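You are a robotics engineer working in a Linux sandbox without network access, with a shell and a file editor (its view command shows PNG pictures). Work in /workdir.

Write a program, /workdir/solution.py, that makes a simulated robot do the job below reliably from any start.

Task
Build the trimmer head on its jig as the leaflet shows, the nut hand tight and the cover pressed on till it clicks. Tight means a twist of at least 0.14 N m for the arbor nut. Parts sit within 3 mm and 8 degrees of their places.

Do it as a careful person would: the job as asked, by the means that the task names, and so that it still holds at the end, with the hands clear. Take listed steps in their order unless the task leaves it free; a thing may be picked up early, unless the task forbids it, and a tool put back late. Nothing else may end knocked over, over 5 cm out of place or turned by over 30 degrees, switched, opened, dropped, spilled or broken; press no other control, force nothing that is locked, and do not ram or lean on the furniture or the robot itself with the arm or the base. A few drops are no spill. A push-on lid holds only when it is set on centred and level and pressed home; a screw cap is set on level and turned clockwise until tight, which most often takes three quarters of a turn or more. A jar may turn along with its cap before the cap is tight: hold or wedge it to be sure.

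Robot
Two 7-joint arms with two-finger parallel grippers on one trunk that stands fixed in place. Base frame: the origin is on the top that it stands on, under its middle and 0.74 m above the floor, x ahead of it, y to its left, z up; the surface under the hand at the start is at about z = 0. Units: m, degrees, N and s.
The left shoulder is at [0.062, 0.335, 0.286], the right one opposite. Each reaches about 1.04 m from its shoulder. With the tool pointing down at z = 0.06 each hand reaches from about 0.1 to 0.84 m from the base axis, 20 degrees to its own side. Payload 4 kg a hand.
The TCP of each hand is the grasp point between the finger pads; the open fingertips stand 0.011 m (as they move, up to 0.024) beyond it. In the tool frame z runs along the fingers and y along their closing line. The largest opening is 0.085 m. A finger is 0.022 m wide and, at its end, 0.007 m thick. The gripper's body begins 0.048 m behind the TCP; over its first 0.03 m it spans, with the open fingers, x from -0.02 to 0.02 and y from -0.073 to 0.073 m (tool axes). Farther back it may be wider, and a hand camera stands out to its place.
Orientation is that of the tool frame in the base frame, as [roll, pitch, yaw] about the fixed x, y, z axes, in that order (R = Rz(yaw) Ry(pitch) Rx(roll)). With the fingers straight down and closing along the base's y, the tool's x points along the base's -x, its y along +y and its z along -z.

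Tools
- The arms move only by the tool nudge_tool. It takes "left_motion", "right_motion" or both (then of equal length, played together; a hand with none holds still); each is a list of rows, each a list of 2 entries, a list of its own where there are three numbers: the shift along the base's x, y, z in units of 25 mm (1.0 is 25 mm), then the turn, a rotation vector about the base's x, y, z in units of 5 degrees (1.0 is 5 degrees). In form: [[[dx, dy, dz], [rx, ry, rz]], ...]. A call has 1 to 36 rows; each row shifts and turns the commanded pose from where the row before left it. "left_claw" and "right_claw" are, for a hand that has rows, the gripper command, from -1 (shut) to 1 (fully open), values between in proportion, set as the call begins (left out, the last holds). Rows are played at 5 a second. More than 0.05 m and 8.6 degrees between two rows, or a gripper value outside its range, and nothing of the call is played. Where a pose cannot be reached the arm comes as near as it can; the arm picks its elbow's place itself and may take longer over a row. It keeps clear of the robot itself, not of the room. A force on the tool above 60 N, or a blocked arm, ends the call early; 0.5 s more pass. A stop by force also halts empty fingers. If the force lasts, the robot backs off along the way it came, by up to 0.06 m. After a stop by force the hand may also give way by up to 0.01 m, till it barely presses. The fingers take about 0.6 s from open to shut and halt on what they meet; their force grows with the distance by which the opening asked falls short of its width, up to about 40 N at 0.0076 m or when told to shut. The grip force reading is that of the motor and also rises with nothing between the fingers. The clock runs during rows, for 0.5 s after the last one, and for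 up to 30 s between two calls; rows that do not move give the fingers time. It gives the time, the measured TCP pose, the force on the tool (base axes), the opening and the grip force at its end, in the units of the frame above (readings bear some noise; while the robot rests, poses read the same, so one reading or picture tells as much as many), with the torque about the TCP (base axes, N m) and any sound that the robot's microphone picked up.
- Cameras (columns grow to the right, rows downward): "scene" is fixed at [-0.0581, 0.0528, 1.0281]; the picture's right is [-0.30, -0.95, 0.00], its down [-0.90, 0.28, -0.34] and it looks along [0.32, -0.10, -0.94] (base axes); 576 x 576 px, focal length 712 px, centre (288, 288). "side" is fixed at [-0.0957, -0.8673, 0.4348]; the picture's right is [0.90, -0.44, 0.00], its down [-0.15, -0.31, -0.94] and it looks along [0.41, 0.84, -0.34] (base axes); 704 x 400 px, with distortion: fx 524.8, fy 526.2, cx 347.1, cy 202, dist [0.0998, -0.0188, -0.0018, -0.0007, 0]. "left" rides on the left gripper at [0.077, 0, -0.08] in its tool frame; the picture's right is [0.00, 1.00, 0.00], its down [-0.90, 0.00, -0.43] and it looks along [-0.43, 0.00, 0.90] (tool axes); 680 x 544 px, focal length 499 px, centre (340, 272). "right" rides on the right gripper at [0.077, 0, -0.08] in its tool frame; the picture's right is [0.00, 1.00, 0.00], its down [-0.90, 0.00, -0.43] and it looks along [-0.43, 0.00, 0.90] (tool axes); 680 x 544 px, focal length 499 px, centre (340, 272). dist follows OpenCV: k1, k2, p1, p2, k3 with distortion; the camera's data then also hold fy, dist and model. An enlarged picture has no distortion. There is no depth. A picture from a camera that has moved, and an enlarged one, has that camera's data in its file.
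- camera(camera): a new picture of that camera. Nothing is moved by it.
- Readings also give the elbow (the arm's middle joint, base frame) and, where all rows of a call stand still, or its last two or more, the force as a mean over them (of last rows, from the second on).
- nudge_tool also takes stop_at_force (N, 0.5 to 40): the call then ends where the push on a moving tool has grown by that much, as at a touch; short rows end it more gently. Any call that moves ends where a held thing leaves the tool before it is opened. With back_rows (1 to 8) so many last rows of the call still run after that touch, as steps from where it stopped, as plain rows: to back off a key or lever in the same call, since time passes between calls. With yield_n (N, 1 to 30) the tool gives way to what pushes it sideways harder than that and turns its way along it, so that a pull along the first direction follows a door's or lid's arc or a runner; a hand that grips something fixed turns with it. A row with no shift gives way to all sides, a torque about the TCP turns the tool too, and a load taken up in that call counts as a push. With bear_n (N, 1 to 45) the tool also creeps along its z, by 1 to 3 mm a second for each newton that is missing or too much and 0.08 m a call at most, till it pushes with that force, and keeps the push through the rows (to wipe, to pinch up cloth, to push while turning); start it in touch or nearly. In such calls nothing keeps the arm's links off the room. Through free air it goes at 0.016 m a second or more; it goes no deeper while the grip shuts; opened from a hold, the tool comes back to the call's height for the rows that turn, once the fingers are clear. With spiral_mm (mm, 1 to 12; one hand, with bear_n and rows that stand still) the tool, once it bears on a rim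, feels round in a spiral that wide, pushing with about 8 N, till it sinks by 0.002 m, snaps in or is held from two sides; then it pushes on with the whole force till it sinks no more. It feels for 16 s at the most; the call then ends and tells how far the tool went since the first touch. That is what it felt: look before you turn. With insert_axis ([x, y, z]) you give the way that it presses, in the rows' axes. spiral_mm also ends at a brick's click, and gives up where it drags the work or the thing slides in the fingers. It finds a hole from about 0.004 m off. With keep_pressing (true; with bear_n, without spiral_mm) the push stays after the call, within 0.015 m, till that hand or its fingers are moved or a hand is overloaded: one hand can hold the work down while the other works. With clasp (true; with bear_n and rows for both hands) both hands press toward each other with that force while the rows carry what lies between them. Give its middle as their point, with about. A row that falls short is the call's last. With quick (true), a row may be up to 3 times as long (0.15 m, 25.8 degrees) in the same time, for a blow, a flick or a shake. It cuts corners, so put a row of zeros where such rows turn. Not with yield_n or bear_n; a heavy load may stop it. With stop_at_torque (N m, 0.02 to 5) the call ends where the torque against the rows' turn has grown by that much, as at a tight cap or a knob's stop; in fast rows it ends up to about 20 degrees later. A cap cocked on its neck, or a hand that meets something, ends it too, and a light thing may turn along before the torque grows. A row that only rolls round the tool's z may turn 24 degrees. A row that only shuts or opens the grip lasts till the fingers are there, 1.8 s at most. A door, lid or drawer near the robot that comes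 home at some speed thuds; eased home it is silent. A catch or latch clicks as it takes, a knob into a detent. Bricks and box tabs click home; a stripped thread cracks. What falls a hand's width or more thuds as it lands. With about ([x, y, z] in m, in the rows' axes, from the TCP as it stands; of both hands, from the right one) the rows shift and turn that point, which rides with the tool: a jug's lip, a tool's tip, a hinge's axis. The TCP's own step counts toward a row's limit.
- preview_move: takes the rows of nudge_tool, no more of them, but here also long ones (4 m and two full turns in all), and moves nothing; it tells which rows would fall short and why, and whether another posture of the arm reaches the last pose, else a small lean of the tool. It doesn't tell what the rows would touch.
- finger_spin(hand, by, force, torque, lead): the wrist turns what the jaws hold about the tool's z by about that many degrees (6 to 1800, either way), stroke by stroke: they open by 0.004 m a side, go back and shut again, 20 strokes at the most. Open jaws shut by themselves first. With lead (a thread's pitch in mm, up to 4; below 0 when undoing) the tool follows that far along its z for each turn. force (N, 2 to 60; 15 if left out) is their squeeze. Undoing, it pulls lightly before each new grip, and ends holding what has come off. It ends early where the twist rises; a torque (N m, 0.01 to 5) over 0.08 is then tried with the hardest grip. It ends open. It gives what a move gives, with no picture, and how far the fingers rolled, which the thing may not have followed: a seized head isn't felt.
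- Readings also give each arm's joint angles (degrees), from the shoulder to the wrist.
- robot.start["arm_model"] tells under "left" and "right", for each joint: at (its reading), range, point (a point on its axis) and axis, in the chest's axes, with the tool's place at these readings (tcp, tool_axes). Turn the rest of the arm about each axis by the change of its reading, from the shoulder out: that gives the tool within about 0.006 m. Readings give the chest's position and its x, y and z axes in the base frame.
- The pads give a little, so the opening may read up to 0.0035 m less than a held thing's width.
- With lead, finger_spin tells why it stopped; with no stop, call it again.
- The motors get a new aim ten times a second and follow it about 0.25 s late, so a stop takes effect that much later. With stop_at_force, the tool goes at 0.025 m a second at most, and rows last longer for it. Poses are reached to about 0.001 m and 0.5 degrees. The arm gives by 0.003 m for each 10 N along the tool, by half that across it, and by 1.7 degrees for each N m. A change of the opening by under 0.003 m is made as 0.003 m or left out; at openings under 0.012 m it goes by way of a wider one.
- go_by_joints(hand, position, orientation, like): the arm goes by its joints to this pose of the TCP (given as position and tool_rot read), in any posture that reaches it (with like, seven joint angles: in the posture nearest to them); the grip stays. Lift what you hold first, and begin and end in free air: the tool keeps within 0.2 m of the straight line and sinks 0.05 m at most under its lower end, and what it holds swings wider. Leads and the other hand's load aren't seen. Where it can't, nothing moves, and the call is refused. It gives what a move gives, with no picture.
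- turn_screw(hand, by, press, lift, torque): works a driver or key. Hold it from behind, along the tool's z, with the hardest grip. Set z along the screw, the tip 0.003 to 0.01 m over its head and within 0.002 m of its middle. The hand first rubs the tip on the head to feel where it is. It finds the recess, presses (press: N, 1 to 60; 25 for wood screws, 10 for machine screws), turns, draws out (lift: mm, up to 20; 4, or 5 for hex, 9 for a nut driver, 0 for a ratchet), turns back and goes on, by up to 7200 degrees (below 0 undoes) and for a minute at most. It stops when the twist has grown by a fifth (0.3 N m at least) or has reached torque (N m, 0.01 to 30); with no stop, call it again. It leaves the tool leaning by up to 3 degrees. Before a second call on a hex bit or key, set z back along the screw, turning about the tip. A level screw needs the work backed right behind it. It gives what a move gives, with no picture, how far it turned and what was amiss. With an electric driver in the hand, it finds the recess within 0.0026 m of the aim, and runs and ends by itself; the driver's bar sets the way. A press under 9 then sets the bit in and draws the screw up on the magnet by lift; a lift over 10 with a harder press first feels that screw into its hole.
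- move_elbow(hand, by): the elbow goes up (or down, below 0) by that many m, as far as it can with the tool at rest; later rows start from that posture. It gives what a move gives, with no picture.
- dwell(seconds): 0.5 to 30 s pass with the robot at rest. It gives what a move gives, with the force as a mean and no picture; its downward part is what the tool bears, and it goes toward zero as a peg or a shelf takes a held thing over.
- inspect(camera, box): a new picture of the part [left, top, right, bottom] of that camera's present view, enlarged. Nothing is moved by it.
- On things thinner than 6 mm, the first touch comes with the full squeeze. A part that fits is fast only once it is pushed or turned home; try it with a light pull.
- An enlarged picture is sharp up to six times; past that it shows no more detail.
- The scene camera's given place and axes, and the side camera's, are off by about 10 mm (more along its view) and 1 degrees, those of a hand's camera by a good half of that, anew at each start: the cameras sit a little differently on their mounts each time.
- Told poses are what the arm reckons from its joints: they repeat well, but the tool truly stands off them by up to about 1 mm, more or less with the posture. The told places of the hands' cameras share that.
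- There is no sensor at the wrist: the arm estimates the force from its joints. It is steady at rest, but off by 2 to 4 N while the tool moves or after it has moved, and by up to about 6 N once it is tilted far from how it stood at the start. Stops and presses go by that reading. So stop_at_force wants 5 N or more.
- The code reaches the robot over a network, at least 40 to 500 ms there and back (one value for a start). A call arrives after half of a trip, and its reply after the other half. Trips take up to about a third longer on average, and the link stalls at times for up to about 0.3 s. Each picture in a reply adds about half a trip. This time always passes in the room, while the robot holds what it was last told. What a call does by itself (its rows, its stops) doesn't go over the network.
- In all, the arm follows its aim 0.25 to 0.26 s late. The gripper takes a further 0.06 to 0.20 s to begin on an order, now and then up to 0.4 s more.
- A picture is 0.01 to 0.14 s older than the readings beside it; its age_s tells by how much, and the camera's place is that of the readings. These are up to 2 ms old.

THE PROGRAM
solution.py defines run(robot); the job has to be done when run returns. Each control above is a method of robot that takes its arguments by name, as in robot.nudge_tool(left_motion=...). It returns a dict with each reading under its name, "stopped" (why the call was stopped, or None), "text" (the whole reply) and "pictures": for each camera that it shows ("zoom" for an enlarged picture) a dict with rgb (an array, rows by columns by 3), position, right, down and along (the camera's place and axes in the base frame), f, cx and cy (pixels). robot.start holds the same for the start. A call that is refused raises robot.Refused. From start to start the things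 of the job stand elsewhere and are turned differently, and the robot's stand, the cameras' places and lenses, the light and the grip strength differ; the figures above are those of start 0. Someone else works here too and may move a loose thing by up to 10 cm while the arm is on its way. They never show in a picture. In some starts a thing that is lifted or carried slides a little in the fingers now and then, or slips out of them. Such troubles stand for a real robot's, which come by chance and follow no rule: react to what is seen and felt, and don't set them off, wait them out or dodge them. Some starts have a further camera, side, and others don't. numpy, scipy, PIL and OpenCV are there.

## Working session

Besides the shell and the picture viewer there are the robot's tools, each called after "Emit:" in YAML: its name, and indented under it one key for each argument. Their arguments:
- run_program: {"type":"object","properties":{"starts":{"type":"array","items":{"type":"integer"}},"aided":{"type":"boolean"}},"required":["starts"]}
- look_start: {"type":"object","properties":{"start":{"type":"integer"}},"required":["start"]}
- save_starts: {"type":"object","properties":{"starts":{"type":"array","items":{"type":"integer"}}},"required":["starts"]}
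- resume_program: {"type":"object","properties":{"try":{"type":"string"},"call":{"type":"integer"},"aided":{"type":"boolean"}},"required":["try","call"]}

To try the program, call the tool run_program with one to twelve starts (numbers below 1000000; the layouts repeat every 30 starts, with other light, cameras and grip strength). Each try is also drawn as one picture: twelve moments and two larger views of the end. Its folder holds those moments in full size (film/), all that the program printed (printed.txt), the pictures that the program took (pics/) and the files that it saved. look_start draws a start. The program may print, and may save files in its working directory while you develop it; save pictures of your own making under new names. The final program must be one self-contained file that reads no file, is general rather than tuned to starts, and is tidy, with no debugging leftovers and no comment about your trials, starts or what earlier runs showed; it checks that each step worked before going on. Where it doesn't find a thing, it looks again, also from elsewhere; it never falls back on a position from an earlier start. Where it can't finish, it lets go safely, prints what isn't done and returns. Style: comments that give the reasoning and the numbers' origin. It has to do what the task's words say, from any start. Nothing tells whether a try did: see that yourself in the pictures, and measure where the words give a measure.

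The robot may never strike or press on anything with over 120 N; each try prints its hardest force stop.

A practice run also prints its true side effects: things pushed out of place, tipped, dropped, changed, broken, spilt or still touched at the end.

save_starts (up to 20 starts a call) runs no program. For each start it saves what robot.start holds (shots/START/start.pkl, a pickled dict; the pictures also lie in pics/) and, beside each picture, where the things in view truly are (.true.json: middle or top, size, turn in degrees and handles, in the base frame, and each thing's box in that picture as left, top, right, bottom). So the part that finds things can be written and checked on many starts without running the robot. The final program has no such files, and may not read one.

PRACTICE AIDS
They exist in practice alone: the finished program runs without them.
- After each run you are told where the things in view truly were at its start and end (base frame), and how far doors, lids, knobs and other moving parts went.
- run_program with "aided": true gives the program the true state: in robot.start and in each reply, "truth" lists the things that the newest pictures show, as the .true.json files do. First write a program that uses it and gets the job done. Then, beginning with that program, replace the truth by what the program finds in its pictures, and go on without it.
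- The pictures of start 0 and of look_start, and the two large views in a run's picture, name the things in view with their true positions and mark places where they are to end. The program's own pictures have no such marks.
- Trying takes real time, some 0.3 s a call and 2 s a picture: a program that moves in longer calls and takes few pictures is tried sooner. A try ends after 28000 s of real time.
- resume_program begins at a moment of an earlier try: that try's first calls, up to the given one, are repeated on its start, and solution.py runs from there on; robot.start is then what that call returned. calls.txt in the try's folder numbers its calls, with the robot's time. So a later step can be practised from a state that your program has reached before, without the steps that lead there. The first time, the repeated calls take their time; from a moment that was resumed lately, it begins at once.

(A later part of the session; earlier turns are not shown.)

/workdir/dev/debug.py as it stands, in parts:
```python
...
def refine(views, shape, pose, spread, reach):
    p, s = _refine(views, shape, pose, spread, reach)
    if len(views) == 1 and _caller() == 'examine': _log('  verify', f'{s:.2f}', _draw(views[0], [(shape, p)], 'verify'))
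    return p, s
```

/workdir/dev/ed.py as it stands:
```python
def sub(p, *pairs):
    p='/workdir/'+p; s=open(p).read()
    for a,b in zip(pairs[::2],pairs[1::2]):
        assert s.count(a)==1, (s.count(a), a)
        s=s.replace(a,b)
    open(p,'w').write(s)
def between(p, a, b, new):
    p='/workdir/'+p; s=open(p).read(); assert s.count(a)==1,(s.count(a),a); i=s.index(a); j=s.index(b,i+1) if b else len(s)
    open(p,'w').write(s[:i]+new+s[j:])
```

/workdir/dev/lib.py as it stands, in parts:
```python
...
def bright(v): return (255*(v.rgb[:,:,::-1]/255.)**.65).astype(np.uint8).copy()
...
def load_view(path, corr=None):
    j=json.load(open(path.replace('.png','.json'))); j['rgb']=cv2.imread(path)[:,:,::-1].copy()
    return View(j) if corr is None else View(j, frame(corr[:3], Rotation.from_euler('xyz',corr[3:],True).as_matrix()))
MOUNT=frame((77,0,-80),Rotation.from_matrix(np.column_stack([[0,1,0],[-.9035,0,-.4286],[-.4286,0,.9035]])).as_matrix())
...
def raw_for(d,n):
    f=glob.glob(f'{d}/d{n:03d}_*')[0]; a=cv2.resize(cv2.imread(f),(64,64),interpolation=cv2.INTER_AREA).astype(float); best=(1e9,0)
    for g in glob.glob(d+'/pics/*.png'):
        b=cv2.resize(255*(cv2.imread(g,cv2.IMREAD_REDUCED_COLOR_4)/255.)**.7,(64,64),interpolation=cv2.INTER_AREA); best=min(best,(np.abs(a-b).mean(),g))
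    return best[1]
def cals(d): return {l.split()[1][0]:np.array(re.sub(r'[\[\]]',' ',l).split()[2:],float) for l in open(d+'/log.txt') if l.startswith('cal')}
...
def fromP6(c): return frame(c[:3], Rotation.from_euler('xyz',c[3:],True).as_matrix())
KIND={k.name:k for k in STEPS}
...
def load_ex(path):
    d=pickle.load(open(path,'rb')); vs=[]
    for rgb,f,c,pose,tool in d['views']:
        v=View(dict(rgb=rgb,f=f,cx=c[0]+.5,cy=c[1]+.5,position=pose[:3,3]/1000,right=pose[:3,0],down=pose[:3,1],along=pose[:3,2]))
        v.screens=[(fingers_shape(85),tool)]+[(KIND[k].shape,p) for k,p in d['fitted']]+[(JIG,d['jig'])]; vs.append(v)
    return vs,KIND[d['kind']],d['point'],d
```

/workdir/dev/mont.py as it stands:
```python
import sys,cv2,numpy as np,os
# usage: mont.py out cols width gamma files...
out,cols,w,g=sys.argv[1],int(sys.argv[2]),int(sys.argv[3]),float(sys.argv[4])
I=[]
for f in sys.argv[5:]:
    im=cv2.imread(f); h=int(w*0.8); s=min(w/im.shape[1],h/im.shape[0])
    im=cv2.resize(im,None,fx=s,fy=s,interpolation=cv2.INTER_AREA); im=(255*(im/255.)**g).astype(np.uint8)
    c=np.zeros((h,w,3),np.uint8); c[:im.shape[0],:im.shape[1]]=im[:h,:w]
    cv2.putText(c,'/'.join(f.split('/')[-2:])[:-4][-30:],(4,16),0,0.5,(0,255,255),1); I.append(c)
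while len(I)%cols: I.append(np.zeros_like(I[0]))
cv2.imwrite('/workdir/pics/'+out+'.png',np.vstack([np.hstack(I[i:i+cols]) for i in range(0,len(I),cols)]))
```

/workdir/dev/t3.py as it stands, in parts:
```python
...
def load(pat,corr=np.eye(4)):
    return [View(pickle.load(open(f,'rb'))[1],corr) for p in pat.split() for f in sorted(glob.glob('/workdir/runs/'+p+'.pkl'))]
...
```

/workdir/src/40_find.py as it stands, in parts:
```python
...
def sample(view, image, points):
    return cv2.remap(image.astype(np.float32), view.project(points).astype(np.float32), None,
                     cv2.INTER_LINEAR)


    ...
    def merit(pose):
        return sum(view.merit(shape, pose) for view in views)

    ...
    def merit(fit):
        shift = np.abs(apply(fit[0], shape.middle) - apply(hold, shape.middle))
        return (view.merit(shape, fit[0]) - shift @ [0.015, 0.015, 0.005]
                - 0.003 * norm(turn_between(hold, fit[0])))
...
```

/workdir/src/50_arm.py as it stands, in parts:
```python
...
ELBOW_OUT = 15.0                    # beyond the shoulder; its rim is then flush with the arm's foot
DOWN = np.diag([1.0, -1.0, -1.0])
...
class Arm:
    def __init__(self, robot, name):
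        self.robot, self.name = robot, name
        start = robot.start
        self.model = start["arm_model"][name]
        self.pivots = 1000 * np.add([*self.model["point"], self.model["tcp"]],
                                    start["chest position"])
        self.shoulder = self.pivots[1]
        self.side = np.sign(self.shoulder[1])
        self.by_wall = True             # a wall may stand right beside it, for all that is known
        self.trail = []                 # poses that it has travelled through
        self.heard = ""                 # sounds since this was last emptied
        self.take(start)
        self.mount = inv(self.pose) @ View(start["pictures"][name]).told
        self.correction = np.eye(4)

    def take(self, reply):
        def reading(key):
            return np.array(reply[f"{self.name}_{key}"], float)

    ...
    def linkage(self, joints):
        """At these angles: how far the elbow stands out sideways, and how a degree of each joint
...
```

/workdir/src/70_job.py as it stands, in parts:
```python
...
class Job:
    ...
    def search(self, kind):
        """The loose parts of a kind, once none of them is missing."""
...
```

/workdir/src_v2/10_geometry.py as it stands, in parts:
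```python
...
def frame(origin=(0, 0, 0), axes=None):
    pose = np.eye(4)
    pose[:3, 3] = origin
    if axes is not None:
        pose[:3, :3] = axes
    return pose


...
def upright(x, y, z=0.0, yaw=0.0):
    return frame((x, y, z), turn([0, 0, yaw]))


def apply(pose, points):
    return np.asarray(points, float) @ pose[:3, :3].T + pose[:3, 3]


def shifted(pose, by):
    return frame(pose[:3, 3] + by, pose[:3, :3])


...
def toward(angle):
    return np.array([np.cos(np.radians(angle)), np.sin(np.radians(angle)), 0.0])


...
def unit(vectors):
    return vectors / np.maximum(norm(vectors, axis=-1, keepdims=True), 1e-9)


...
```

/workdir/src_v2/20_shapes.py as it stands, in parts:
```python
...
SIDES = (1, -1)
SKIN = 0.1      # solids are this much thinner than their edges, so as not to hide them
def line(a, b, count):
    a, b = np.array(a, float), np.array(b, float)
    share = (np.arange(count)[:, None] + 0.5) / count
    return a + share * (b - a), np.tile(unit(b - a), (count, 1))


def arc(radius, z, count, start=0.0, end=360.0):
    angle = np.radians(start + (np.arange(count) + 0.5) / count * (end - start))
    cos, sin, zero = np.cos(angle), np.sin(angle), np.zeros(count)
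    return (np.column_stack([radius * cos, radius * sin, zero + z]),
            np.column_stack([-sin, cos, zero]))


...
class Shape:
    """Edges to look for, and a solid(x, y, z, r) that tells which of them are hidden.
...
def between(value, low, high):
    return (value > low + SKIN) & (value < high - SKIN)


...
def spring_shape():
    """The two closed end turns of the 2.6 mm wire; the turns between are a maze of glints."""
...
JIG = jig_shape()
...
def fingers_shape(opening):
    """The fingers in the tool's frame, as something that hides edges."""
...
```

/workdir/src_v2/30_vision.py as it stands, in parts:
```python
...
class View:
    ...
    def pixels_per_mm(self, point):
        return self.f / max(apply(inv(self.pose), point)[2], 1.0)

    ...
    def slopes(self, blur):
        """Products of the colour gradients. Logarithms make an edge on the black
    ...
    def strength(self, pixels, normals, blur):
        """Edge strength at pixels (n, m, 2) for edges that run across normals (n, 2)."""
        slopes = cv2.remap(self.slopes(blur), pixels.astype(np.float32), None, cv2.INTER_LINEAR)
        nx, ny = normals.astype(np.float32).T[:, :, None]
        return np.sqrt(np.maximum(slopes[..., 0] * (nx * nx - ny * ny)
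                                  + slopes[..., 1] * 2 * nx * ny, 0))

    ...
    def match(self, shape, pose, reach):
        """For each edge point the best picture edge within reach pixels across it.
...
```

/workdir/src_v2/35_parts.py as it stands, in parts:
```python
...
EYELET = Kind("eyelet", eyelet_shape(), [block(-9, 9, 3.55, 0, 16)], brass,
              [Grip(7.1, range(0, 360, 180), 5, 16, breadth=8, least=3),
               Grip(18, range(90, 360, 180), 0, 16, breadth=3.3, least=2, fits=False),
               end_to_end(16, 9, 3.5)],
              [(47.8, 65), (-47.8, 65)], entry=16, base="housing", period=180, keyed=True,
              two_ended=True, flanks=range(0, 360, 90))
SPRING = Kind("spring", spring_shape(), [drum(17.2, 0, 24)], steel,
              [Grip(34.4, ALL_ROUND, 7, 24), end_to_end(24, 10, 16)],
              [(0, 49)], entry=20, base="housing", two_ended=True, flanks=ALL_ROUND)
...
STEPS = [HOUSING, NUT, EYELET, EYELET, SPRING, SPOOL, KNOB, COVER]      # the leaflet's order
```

```bash
cd /workdir && python3 - <<'E'
exec(open('/workdir/dev/ed.py').read())
sub('src/50_arm.py','''        self.by_wall = True             # a wall may stand right beside it, for all that is known
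''','','''        self.correction = np.eye(4)

    def take''','''        self.correction = np.eye(4)
        # For all that is known yet, a wall stands right beside it, unless the elbow is there.
        self.by_wall = self.linkage(self.joints)[0] < 3 * ELBOW_OUT

    def take''')
E
grep -n "examine spring\|verify" runs/033_start*/log.txt | grep -v "start10" | cut -c1-170 | head -30; grep -n "examine spring" runs/033_start10/log.txt | cut -c1-150 | head -8
```

```text
runs/033_start12/log.txt:189:examine spring [178.3 126.5 6.4] -> [160.1 130.1 10.7] tilt 84 4s 0.60 #37 #38
runs/033_start12/log.txt:191:verify 0.16 #39
runs/033_start12/log.txt:193:verify 0.25 #40
runs/033_start12/log.txt:195:verify 0.65 #41
runs/033_start12/log.txt:203:examine spring [173.8 136.2 6. ] -> [155.1 136.9 9.4] tilt 96 5s 0.63 #44 #45
runs/033_start12/log.txt:205:verify 0.20 #46
runs/033_start12/log.txt:207:verify 0.30 #47
runs/033_start12/log.txt:209:verify 0.32 #48
runs/033_start12/log.txt:216:examine spring [296.2 191.9 7.1] -> [290.8 176.5 24. ] tilt 87 5s 0.50 #51 #52
runs/033_start12/log.txt:218:verify 0.45 #53
runs/033_start12/log.txt:220:verify 0.50 #54
runs/033_start12/log.txt:222:verify 0.64 #55
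runs/033_start12/log.txt:243:examine spring [176.4 137.4 6.4] -> [160.8 125. 14.6] tilt 103 4s 0.64 #58 #59
runs/033_start12/log.txt:245:verify 0.25 #60
runs/033_start12/log.txt:247:verify 0.08 #61
runs/033_start12/log.txt:250:verify 0.18 #62
runs/033_start12/log.txt:253:examine spring [366. 129.6 17.6] -> [359.1 148.5 1.3] tilt 96 4s 0.68 #63 #64
runs/033_start12/log.txt:255:verify 0.65 #65
runs/033_start12/log.txt:264:examine spring [179.8 126. 6.7] -> [184.1 126.4 8.5] tilt 96 5s 0.51 #68 #69
runs/033_start12/log.txt:266:verify 0.15 #70
runs/033_start12/log.txt:269:verify 0.21 #71
runs/033_start12/log.txt:271:verify 0.17 #72
runs/033_start12/log.txt:278:examine spring [296.8 189.7 7. ] -> [294.6 176.4 20.2] tilt 88 5s 0.53 #75 #76
runs/033_start12/log.txt:281:verify 0.11 #77
runs/033_start12/log.txt:287:verify 0.49 #78
runs/033_start12/log.txt:290:examine spring [307.9 122.3 56. ] -> [306.6 101.2 53. ] tilt 14 4s 0.82 #79 #80
runs/033_start12/log.txt:293:examine spring [304.7 100.4 76. ] -> [304.8 99.6 60. ] tilt 176 5s 0.90 #81 #82
runs/033_start12/log.txt:295:verify 0.81 #83
runs/033_start12/log.txt:341:verify 0.95 #95
runs/033_start12/log.txt:374:verify 0.92 #110
181:examine spring [659.7 52.5 6.4] -> [646.6 68.8 13. ] tilt 70 4s 0.45 #34 #35
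186:examine spring [550. 28.7 56.1] -> [555.4 42.2 45.1] tilt 83 4s 0.75 #38 #39
199:examine spring [828.7 422.3 6.1] -> [835.3 436.5 -8.5] tilt 68 5s 0.48 #44 #45
207:examine spring [330.9 161.4 6.2] -> [321.9 189.4 9.9] tilt 77 5s 0.59 #48 #49
216:examine spring [391.1 221.6 6.1] -> [378.5 202.8 -6.9] tilt 96 4s 0.39 #53 #54
219:examine spring [360.9 368.1 6.1] -> [382. 358.1 12.5] tilt 85 5s 0.01 #55 #56
229:examine spring [578.8 -77.9 6.1] -> [558.8 -61.9 -21.5] tilt 95 5s 0.66 #60 #61
239:examine spring [682.6 65. 6.4] -> [677.9 85.5 2.8] tilt 86 4s 0.60 #65 #66
```

```bash
cd /workdir && grep -n "examine spring" runs/0[23]*/log.txt | grep -v "033_start1[02]" | cut -c1-150 | head -20; cat > /tmp/a.py <<'E'
exec(open('dev/lib.py').read())
ims=[]
for p in ['runs/033_start10/ex039.pkl','runs/033_start12/ex082.pkl']:
    vs,k,pt,d=load_ex(p); ims+=[bright(v) for v in vs]
for d,n in (('runs/036_start10',27),('runs/036_start10',31)):
    f=raw_for(d,n); print(f); ims.append(bright(load_view(f)))
ims=[cv2.resize(i,(680,544)) for i in ims]
cv2.imwrite('pics/a.png',np.vstack([np.hstack(ims[:3]),np.hstack(ims[3:])]))
E
python3 /tmp/a.py
```

```text
runs/033_start19/log.txt:153:examine spring [580.4 111.3 6.2] -> [592.6 109.8 7.8] tilt 95 5s 0.42 #29 #30
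runs/033_start19/log.txt:158:examine spring [568.2 24.5 56. ] -> [563.6 41.6 54.7] tilt 80 5s 0.68 #33 #34
runs/033_start19/log.txt:169:examine spring [582.4 114.8 6.1] -> [590.7 138.1 12.6] tilt 80 5s 0.44 #38 #39
runs/033_start19/log.txt:174:examine spring [566.1 26.6 56. ] -> [574.2 38.5 43.9] tilt 90 4s 0.64 #42 #43
runs/033_start19/log.txt:193:examine spring [588.4 112.9 6.1] -> [580.3 103.6 4.7] tilt 91 5s 0.25 #49 #50
runs/033_start19/log.txt:202:examine spring [568.1 24.5 56. ] -> [566.3 42.4 52.9] tilt 100 5s 0.79 #53 #54
runs/033_start19/log.txt:212:examine spring [582.3 114.8 6.1] -> [585.3 132.6 -2.2] tilt 94 4s 0.50 #58 #59
runs/033_start19/log.txt:217:examine spring [568.1 24.5 56. ] -> [566.2 33.9 47.7] tilt 90 4s 0.80 #62 #63
runs/033_start19/log.txt:236:examine spring [592.4 119.1 6.2] -> [588.5 97.5 18.8] tilt 48 5s 0.36 #69 #70
runs/033_start19/log.txt:245:examine spring [568.1 24.5 56. ] -> [560.7 42.3 47.4] tilt 80 4s 0.67 #73 #74
runs/033_start19/log.txt:264:examine spring [592.4 119.1 6.2] -> [570.6 122.3 5.9] tilt 97 5s 0.43 #80 #81
runs/033_start19/log.txt:273:examine spring [568.2 24.5 56. ] -> [564.5 34.2 48. ] tilt 92 4s 0.77 #84 #85
runs/033_start19/log.txt:295:examine spring [590.4 115. 6.2] -> [589.2 134. 14.8] tilt 88 4s 0.33 #91 #92
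runs/033_start19/log.txt:304:examine spring [568.1 24.5 56. ] -> [568.4 31.5 52.3] tilt 94 3s 0.81 #95 #96
runs/033_start19/log.txt:323:examine spring [586.3 113. 6.1] -> [581. 103.2 5.5] tilt 88 4s 0.27 #102 #103
runs/033_start19/log.txt:332:examine spring [568.1 24.5 56. ] -> [566.9 32.6 49.3] tilt 93 3s 0.83 #106 #107
runs/033_start19/log.txt:351:examine spring [582.3 113. 6.1] -> [554.3 128. 13.1] tilt 89 4s 0.35 #113 #114
runs/033_start19/log.txt:360:examine spring [568.1 24.5 56. ] -> [564. 41.4 55.1] tilt 80 4s 0.73 #117 #118
runs/033_start7/log.txt:195:examine spring [337.5 24.6 56.1] -> [336.2 19.8 65.8] tilt 83 5s 0.82 #39 #40
runs/033_start7/log.txt:212:examine spring [337.5 24.6 56.1] -> [336. 19.5 65.8] tilt 83 4s 0.82 #47 #48
runs/036_start10/pics/225_zoom.png
runs/036_start10/pics/244_zoom.png
```

View /workdir/pics/a.png

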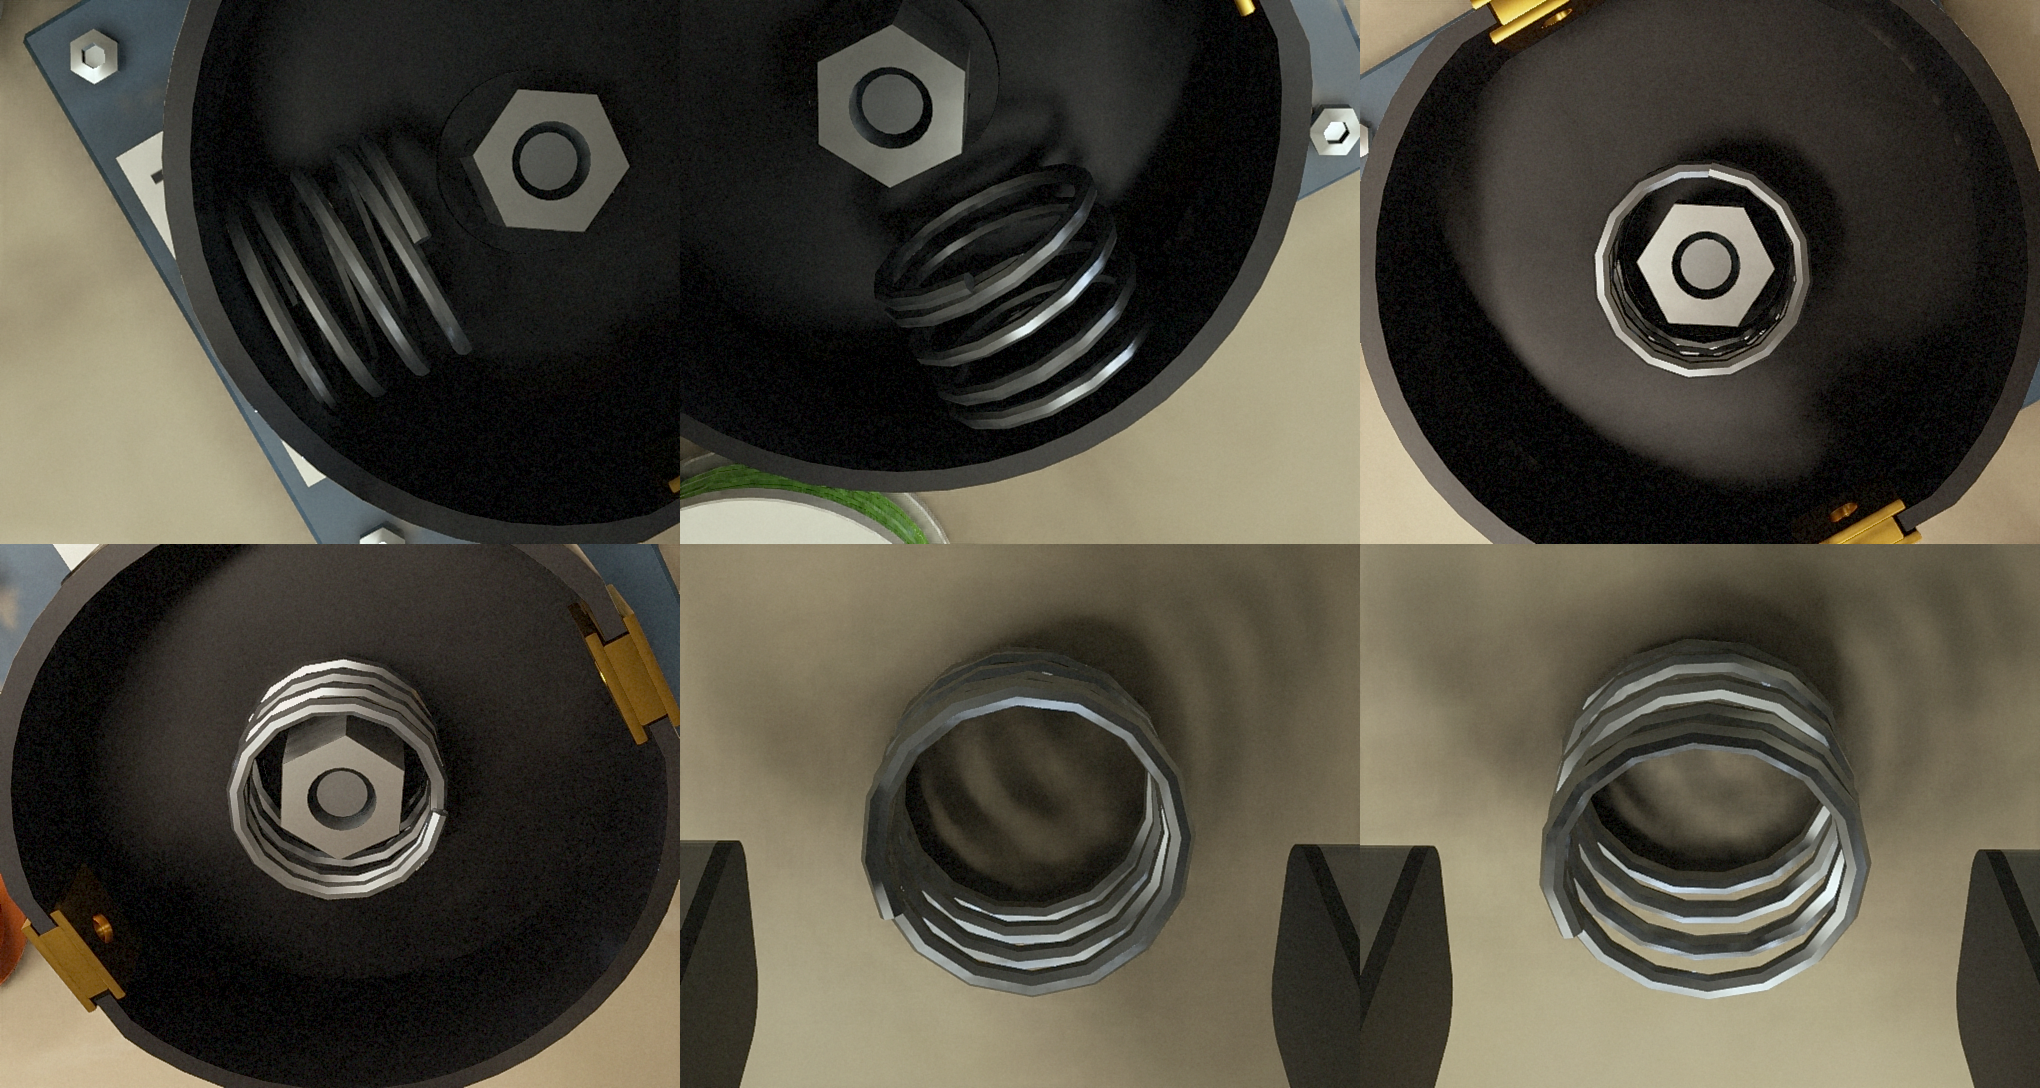

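```bash
cd /workdir && cat > /tmp/a.py <<'E'
exec(open('dev/lib.py').read())
rows=[]
def unwrap(v,pose):
    th,z=np.meshgrid(np.radians(np.arange(0,360,.4)),np.arange(27,-3,-.125))
    P=np.dstack([15.7*np.cos(th),15.7*np.sin(th),z]); im=sample(v,bright(v),apply(pose,P)).astype(np.uint8).copy()
    for zz in range(0,25,6): cv2.line(im,(0,int((27-zz)*8)),(15,int((27-zz)*8)),(0,0,255)); cv2.line(im,(440,int((27-zz)*8)),(460,int((27-zz)*8)),(0,0,255))
    for a in range(0,360,30): cv2.line(im,(int(a/.4),0),(int(a/.4),8),(0,0,255))
    return im
for d,yaw in (('runs/036_start10',-76),('runs/036_start21',-38),('runs/036_start29',-114),('runs/036_start35',-48)):
    L=open(d+'/log.txt').read().split('\n'); c=cals(d)
    for i,l in enumerate(L):
        if re.match(r'fit (take|check_seated) spring',l) and float(l.split()[-2])>.6:
            n=int(l.split('#')[1]); side=[x for x in L[:i] if x.startswith('. ')][-1][2]
            v=load_view(raw_for(d,n),c[side][:6]); p=np.array(re.search(r'\[(.*?)\]',l)[1].split(),float)
            rows.append(unwrap(v,upright(p[0],p[1],0 if p[2]<20 else 49,yaw))); print(l)
rows=rows[:10]
cv2.imwrite('pics/a.png',np.hstack([np.vstack(rows[::2]),np.vstack(rows[1::2])]))
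E
python3 /tmp/a.py
```

```text
fit take spring [775.6 179.4 -0.1 0. 0. 0. ] 0.94 #27
fit take spring [586. 195. -0.3 0. 0. 0. ] 0.92 #31
fit check_seated spring [551.3 -5.3 48.9 0.6 -0.6 -0.3] 0.92 #34
fit take spring [793.4 182.3 -0.6 0. 0. 0. ] 0.93 #24
fit take spring [677.1 155.4 -0.4 0. 0. 0. ] 0.91 #28
fit check_seated spring [549.1 -4.9 49. 0.7 0.4 -0.4] 0.92 #31
fit take spring [644.4 14.5 -0. 0. 0. 0. ] 0.91 #24
fit check_seated spring [449.1 -5.3 48.6 -1.1 0.4 -0.6] 0.92 #27
fit take spring [667.4 169. 0.4 0. 0. 0. ] 0.91 #24
fit take spring [667.3 168.3 0.4 0. 0. 0. ] 0.86 #27
fit check_seated spring [450.9 -6.1 49.1 -0.4 0.2 -0.7] 0.86 #30
```

View /workdir/pics/a.png

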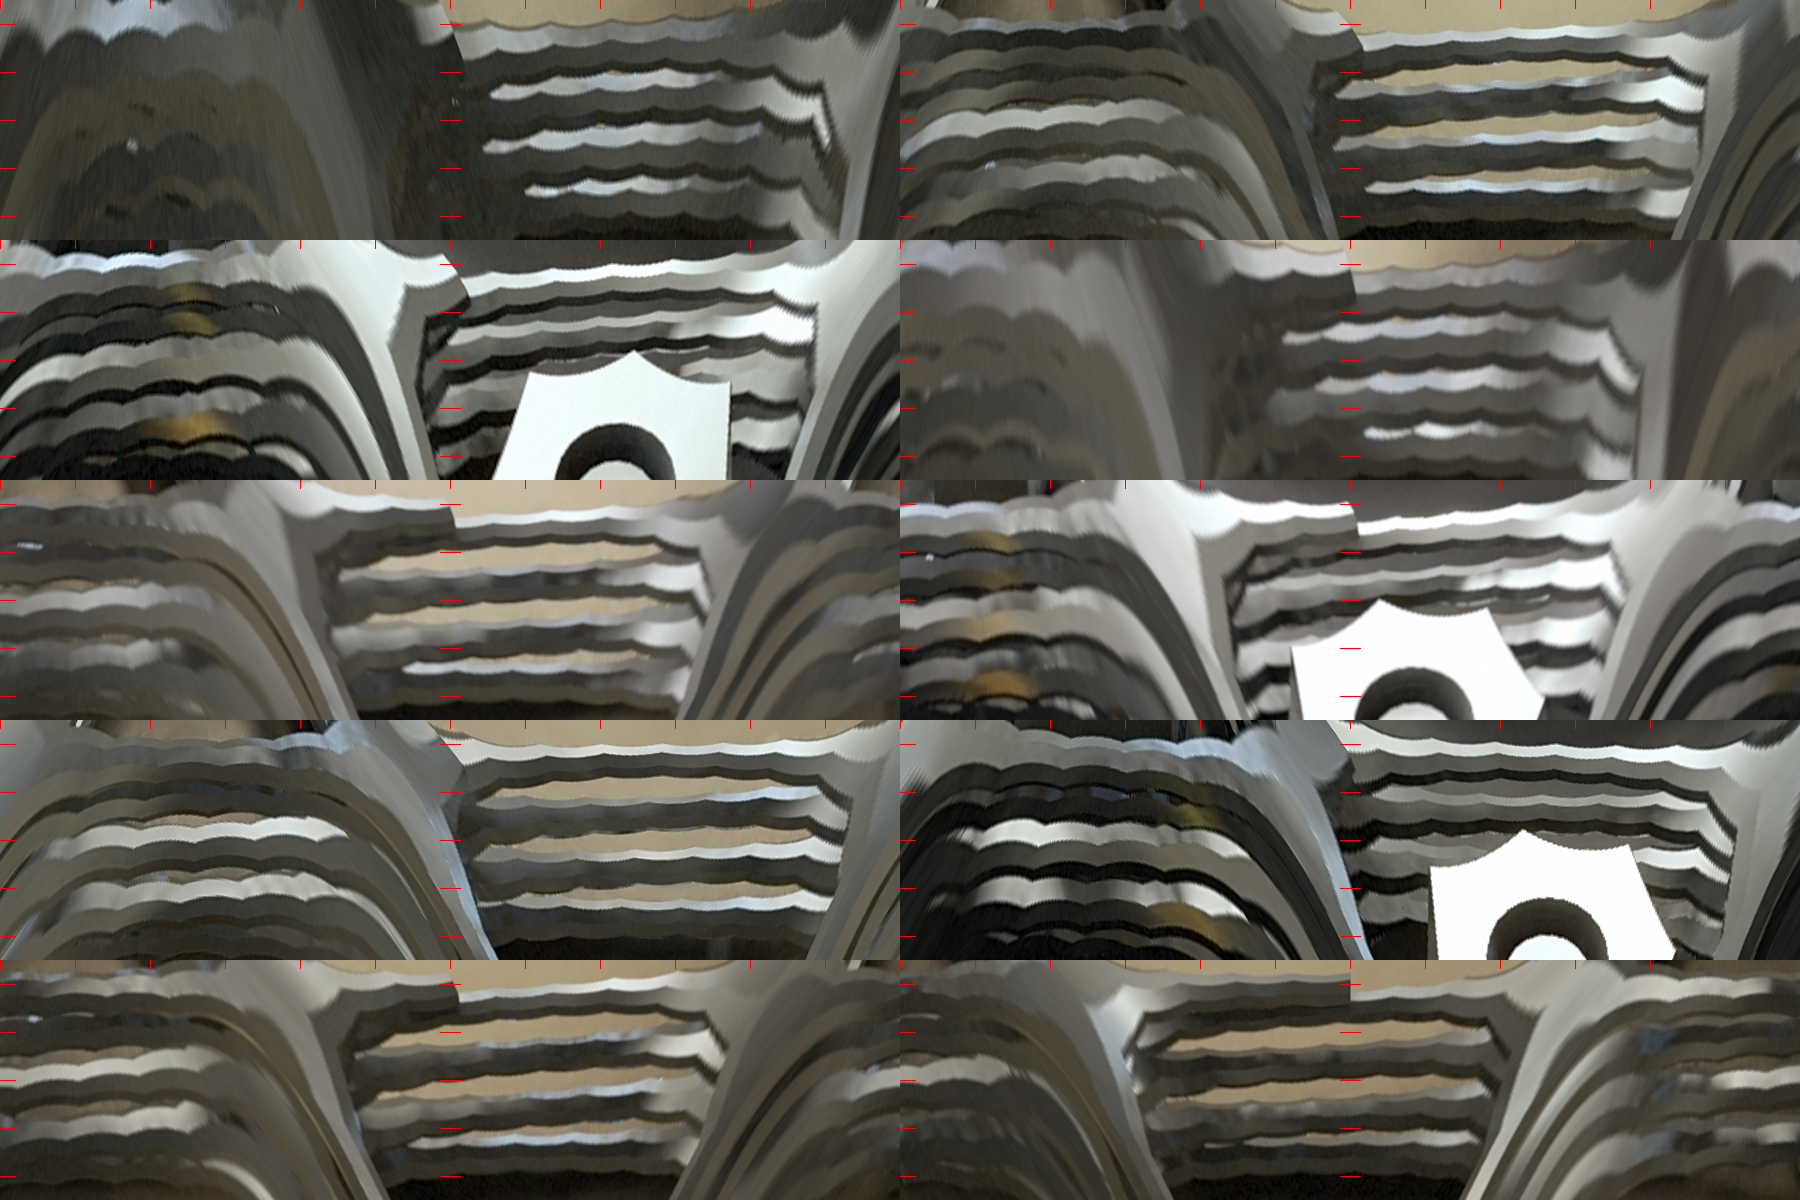

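```bash
cd /workdir && cat > /tmp/hx.py <<'E'
def helix(R=15.7,W=1.3,a=0.75,z0=1.3,z1=2.4,slack=0.3,n=90):
    T,Z=(0,a,4.5-a,4.5),(z0,z1,24-z1,24-z0)
    wire,_=arc(R,0,n,0,4.5*360); wire[:,2]=np.interp((np.arange(n)+.5)/n*4.5,T,Z); tangents=unit(np.gradient(wire,axis=0))
    def contour(eye):
        aside = W * unit(np.cross(tangents, eye - wire))
        return [(wire + side * aside, tangents) for side in SIDES]
    def solid(x,y,z,r):
        s=np.arctan2(y,x)/(2*np.pi); t=s+np.round(np.interp(z,Z,T)-s)
        return np.hypot(r-R,z-np.interp(t,T,Z,-9,-9))<W-2*SKIN
    return Shape(17,24,[],solid,contour,slack=slack)
E
cat > /tmp/a.py <<'E'
exec(open('dev/lib.py').read()); exec(open('/tmp/hx.py').read())
D=[]
for d,yaw in (('runs/036_start10',-76),('runs/036_start21',-38),('runs/036_start29',-114),('runs/036_start35',-48)):
    L=open(d+'/log.txt').read().split('\n'); c=cals(d)
    for i,l in enumerate(L):
        if re.match(r'fit (take) spring',l) and float(l.split()[-2])>.6:
            n=int(l.split('#')[1]); side=[x for x in L[:i] if x.startswith('. ')][-1][2]
            v=load_view(raw_for(d,n),c[side][:6]); p=np.array(re.search(r'\[(.*?)\]',l)[1].split(),float)
            D.append((v,upright(p[0],p[1],0,yaw)))
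def sc(**k):
    sh=helix(**k); r=[refine([v],sh,p,[1,1,1,0,0,0],1) for v,p in D]
    return np.mean([s for _,s in r]).round(3), np.mean([v.merit(sh,p) for (v,_),(p,_) in zip(D,r)]).round(3), np.mean([p[2,3] for p,_ in r]).round(2)
print(sc())
for key,vals in dict(R=(15.5,15.6,15.8),W=(1.1,1.2,1.4),a=(.6,.7,.8,.9,1),z0=(1,1.15,1.5),z1=(1.8,2.1,2.7,3,3.3)).items():
    print(key,[(x,*map(float,sc(**{key:x}))) for x in vals])
for a,z1 in ((.8,2.4),(.85,2.6),(.9,2.9),(1,3.6),(.8,2.7)): print(a,z1,sc(a=a,z1=z1,W=1.2))
E
python3 /tmp/a.py
```

```text
(np.float64(0.889), np.float32(0.628), np.float64(0.35))
R [(15.5, 0.781, 0.5550000071525574, 0.33), (15.6, 0.847, 0.6060000061988831, 0.45), (15.8, 0.891, 0.6309999823570251, 0.03)]
W [(1.1, 0.826, 0.6000000238418579, -0.02), (1.2, 0.853, 0.6150000095367432, 0.11), (1.4, 0.904, 0.6269999742507935, 0.36)]
a [(0.6, 0.804, 0.5830000042915344, 0.23), (0.7, 0.859, 0.6100000143051147, 0.24), (0.8, 0.933, 0.6420000195503235, 0.4), (0.9, 0.895, 0.6200000047683716, 0.25), (1, 0.819, 0.5820000171661377, 0.06)]
z0 [(1, 0.881, 0.6169999837875366, 0.26), (1.15, 0.89, 0.6230000257492065, 0.3), (1.5, 0.892, 0.6330000162124634, 0.42)]
z1 [(1.8, 0.918, 0.6340000033378601, 0.23), (2.1, 0.93, 0.640999972820282, 0.35), (2.7, 0.854, 0.609000027179718, 0.25), (3, 0.813, 0.5879999995231628, 0.17), (3.3, 0.774, 0.5720000267028809, 0.29)]
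0.8 2.4 (np.float64(0.855), np.float32(0.623), np.float64(0.17))
0.85 2.6 (np.float64(0.851), np.float32(0.623), np.float64(0.13))
0.9 2.9 (np.float64(0.849), np.float32(0.618), np.float64(0.16))
1 3.6 (np.float64(0.817), np.float32(0.608), np.float64(0.21))
0.8 2.7 (np.float64(0.836), np.float32(0.612), np.float64(0.12))
```

```bash
cd /workdir && d=runs/033_start12; python3 dev/mont.py a 3 600 1 $d/d037* $d/d041* $d/d051* $d/d055* $d/d063* $d/d065*
```

```text
(no output)
```

View /workdir/pics/a.png

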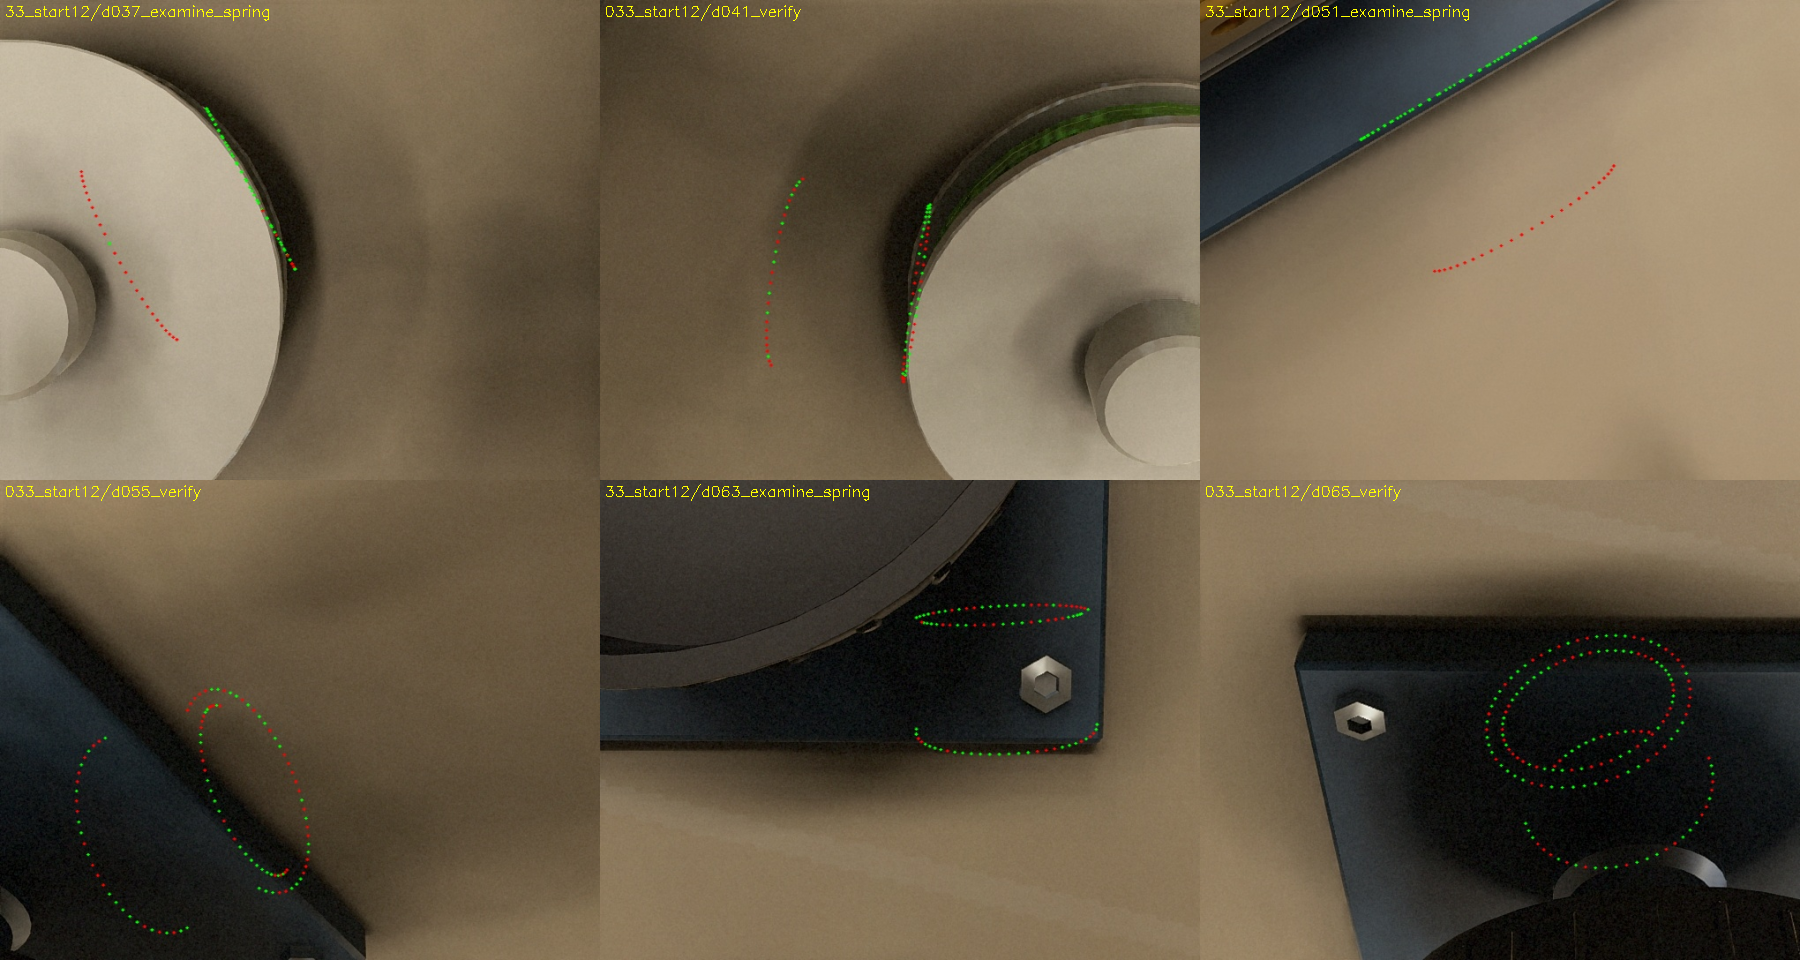

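```bash
cd /workdir && python3 - <<'E'
exec(open('/workdir/dev/ed.py').read())
between('src/20_shapes.py','def spring_shape','def spool_shape','''def spring_shape():
    """4.5 right-handed turns of 2.7 mm wire, of which 0.8 at each end lie nearly flat."""
    turns, heights = (0, 0.8, 3.7, 4.5), (1.35, 2.4, 21.6, 22.65)
    wire, _ = arc(15.75, 0, 81, 0, 4.5 * 360)
    wire[:, 2] = np.interp((np.arange(81) + 0.5) / 18, turns, heights)
    tangents = unit(np.gradient(wire, axis=0))

    def contour(eye):
        aside = 1.35 * unit(np.cross(tangents, eye - wire))
        return [(wire + side * aside, tangents) for side in SIDES]

    def solid(x, y, z, r):
        inside = between(r, 14.4, 17.1) & between(z, 0, 24)
        phase = np.arctan2(y[inside], x[inside]) / (2 * np.pi)
        nearest = phase + np.round(np.interp(z[inside], heights, turns) - phase)
        above = z[inside] - np.interp(nearest, turns, heights, np.inf, np.inf)
        inside[inside] = np.hypot(r[inside] - 15.75, above) < 1.35 - 2 * SKIN
        return inside
    return Shape(17, 24, [], solid, contour, slack=0.3)


''')
between('dev/lib.py','def raw_for','def cals','''_TH={}
def raw_for(d,n):
    f=glob.glob(f'{d}/d{n:03d}_*')[0]; a=cv2.resize(cv2.imread(f),(64,64),interpolation=cv2.INTER_AREA).astype(float)
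    if d not in _TH: _TH[d]={g:cv2.resize(255*(cv2.imread(g,cv2.IMREAD_REDUCED_COLOR_4)/255.)**.7,(64,64),interpolation=cv2.INTER_AREA) for g in glob.glob(d+'/pics/*.png')}
    return min((np.abs(a-b).mean(),g) for g,b in _TH[d].items())[1]
''')
E
cat > dev/mkset.py <<'E'
exec(open('/workdir/dev/lib.py').read())
S=[]
for d in sorted(glob.glob('runs/03[26]*')+glob.glob('runs/030*')+glob.glob('runs/033*')):
    L=open(d+'/log.txt').read().split('\n'); c=cals(d)
    if len(c)<2: continue
    nf=0
    for i,l in enumerate(L):
        nf+=l.startswith('FITTED')
        m=re.match(r'fit (take|check_seated) (\w+)|(load)',l)
        if not m: continue
        p=np.array(re.search(r'\[(.*?)\]',l)[1].split(),float)
        if len(p)!=6: continue
        n=int(l.split('#')[1]); last=[x for x in L[:i] if x.startswith('. ')][-1]; side=last[2]
        S.append(dict(d=d,n=n,f=raw_for(d,n),cal=c[side][:6],jig=c['r'][6:],what=m[1] or 'load',kind=STEPS[nf].name,nf=nf,p=p,w=float(re.search(r' w([-\d.]+)',last)[1]),s=float(l.split()[-2])))
pickle.dump(S,open('dev/set.pkl','wb')); print(len(S))
E
python3 dev/mkset.py
```

```text
534
```

```bash
cd /workdir && cat >> dev/lib.py <<'E'
def set_view(e):
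    v=load_view('/workdir/'+e['f'],e['cal']); tool=v.told@inv(MOUNT); jig=fromP6(e['jig']); k=KIND[e['kind']]
    v.screens=[(fingers_shape(e['w']),tool),(JIG,jig)]+[(q.shape,jig@upright(0,*q.seats[0])) for q in STEPS[:e['nf']] if q is not EYELET]
    pose=fromP6(e['p'])
    if e['what']=='load': pose=tool@frame(axes=DOWN)@pose
    return v,k,pose,tool
E
cat > /tmp/a.py <<'E'
exec(open('dev/lib.py').read())
S=pickle.load(open('dev/set.pkl','rb')); rng=np.random.default_rng(0)
def sups(v,sh,pose):
    slack = max(1.0, sh.slack * v.pixels_per_mm(pose[:3, 3]))
    P,N,Q,d=v.match(sh,pose,1.5*slack)
    if len(P)==0: return [0]*5
    pw=v.strength(Q[:,None],N,1.0)[:,0]
    if not hasattr(v,'g'):
        mag=np.sqrt(norm(v.slopes(1.0),axis=2)); v.g=cv2.medianBlur(np.clip(mag*4000,0,255).astype(np.uint8),41)/4000
    g=cv2.remap(v.g.astype(np.float32),Q[:,None].astype(np.float32),None,cv2.INTER_LINEAR)[:,0]
    return [np.sum((d<slack)&(pw>k*g))/max(len(d),40) for k in (0,1.5,1.8,2.1,2.5)]
R={}
for e in S:
    if e['s']<.45: continue
    v,k,pose,tool=set_view(e)
    if k is SPRING: pose=max((refine([v],k.shape,pose@upright(0,0,0,y),[1,1,1,0,0,10],1)[0] for y in range(0,360,45)),key=partial(v.merit,k.shape))
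    else: pose=refine([v],k.shape,pose,[.5,.5,.5,0,0,0],.5)[0]
    f=refine([v],k.shape,shifted(pose,toward(rng.uniform(0,360))*rng.uniform(7,14))@upright(0,0,0,25),[3,3,1,2,2,5],2)[0]
    R.setdefault((k.name,e['what']),[]).append([sups(v,k.shape,pose),sups(v,k.shape,f)])
for key,r in sorted(R.items()):
    r=np.array(r); print(f'{key[0]:8}{key[1][:5]:6}',len(r),'true min',r[:,0].min(0),'p10',np.percentile(r[:,0],10,0),'false max',r[:,1].max(0),'med',np.median(r[:,1],0))
E
python3 /tmp/a.py
```

```text
cover   check  10 true min [0.7  0.7  0.68 0.67 0.66] p10 [0.74 0.74 0.74 0.72 0.7 ] false max [0.23 0.19 0.19 0.18 0.18] med [0.19 0.15 0.15 0.14 0.12]
cover   load   22 true min [0.17 0.14 0.13 0.13 0.11] p10 [0.2  0.16 0.15 0.14 0.13] false max [0.26 0.21 0.18 0.18 0.18] med [0.17 0.13 0.12 0.11 0.11]
cover   take   12 true min [0.74 0.69 0.68 0.67 0.62] p10 [0.79 0.72 0.69 0.68 0.63] false max [0.27 0.16 0.14 0.14 0.13] med [0.19 0.12 0.1  0.08 0.07]
eyelet  check  31 true min [0.84 0.83 0.83 0.81 0.79] p10 [0.89 0.87 0.86 0.85 0.83] false max [0.45 0.24 0.22 0.2  0.19] med [0.2  0.16 0.13 0.12 0.11]
eyelet  load   75 true min [0.1  0.04 0.01 0.01 0.01] p10 [0.21 0.08 0.07 0.05 0.04] false max [0.52 0.4  0.36 0.36 0.36] med [0.25 0.16 0.14 0.12 0.12]
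eyelet  take   37 true min [0.84 0.83 0.83 0.83 0.8 ] p10 [0.93 0.91 0.91 0.91 0.87] false max [0.43 0.24 0.18 0.16 0.15] med [0.16 0.13 0.1  0.08 0.07]
housing check  16 true min [0.64 0.6  0.57 0.53 0.51] p10 [0.77 0.69 0.66 0.62 0.6 ] false max [0.3  0.16 0.15 0.12 0.11] med [0.17 0.1  0.08 0.07 0.06]
housing load   36 true min [0.13 0.08 0.06 0.05 0.05] p10 [0.14 0.09 0.07 0.07 0.06] false max [0.35 0.19 0.16 0.15 0.15] med [0.2  0.1  0.07 0.06 0.06]
housing take   18 true min [0.7  0.56 0.51 0.45 0.39] p10 [0.8  0.73 0.71 0.66 0.6 ] false max [0.29 0.16 0.14 0.13 0.13] med [0.18 0.09 0.06 0.05 0.04]
knob    check  13 true min [0.74 0.7  0.64 0.64 0.6 ] p10 [0.75 0.73 0.69 0.67 0.64] false max [0.38 0.29 0.25 0.22 0.22] med [0.26 0.16 0.11 0.09 0.07]
knob    load   31 true min [0.16 0.05 0.04 0.03 0.01] p10 [0.2  0.09 0.07 0.06 0.04] false max [0.39 0.23 0.18 0.15 0.13] med [0.25 0.14 0.11 0.1  0.08]
knob    take   17 true min [0.78 0.77 0.74 0.69 0.66] p10 [0.83 0.81 0.78 0.76 0.74] false max [0.43 0.28 0.22 0.16 0.14] med [0.22 0.15 0.11 0.1  0.08]
nut     check  16 true min [0.87 0.85 0.85 0.85 0.84] p10 [0.91 0.91 0.9  0.89 0.88] false max [0.38 0.24 0.22 0.17 0.14] med [0.15 0.13 0.1  0.08 0.06]
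nut     load   34 true min [0.18 0.13 0.12 0.1  0.1 ] p10 [0.22 0.17 0.13 0.13 0.12] false max [0.36 0.29 0.24 0.21 0.2 ] med [0.19 0.11 0.1  0.08 0.08]
nut     take   19 true min [0.92 0.92 0.92 0.92 0.91] p10 [0.95 0.94 0.94 0.94 0.93] false max [0.23 0.17 0.12 0.11 0.11] med [0.11 0.08 0.07 0.06 0.05]
spool   check  13 true min [0.77 0.74 0.73 0.72 0.7 ] p10 [0.78 0.76 0.75 0.74 0.73] false max [0.25 0.21 0.17 0.16 0.14] med [0.15 0.09 0.08 0.07 0.05]
spool   load   32 true min [0.11 0.07 0.07 0.07 0.07] p10 [0.15 0.11 0.1  0.09 0.09] false max [0.46 0.29 0.26 0.21 0.21] med [0.15 0.1  0.1  0.09 0.08]
spool   take   18 true min [0.55 0.52 0.51 0.48 0.46] p10 [0.77 0.76 0.76 0.74 0.74] false max [0.4  0.24 0.19 0.16 0.14] med [0.13 0.09 0.07 0.07 0.06]
spring  check  13 true min [0.73 0.68 0.67 0.66 0.64] p10 [0.79 0.74 0.72 0.69 0.65] false max [0.55 0.38 0.35 0.34 0.33] med [0.45 0.29 0.25 0.25 0.23]
spring  load   44 true min [0.49 0.4  0.37 0.31 0.28] p10 [0.56 0.43 0.4  0.36 0.34] false max [0.64 0.5  0.48 0.46 0.42] med [0.4  0.29 0.27 0.25 0.22]
spring  take   26 true min [0.69 0.6  0.6  0.57 0.55] p10 [0.84 0.74 0.72 0.68 0.6 ] false max [0.56 0.39 0.37 0.33 0.3 ] med [0.42 0.25 0.2  0.17 0.15]
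```

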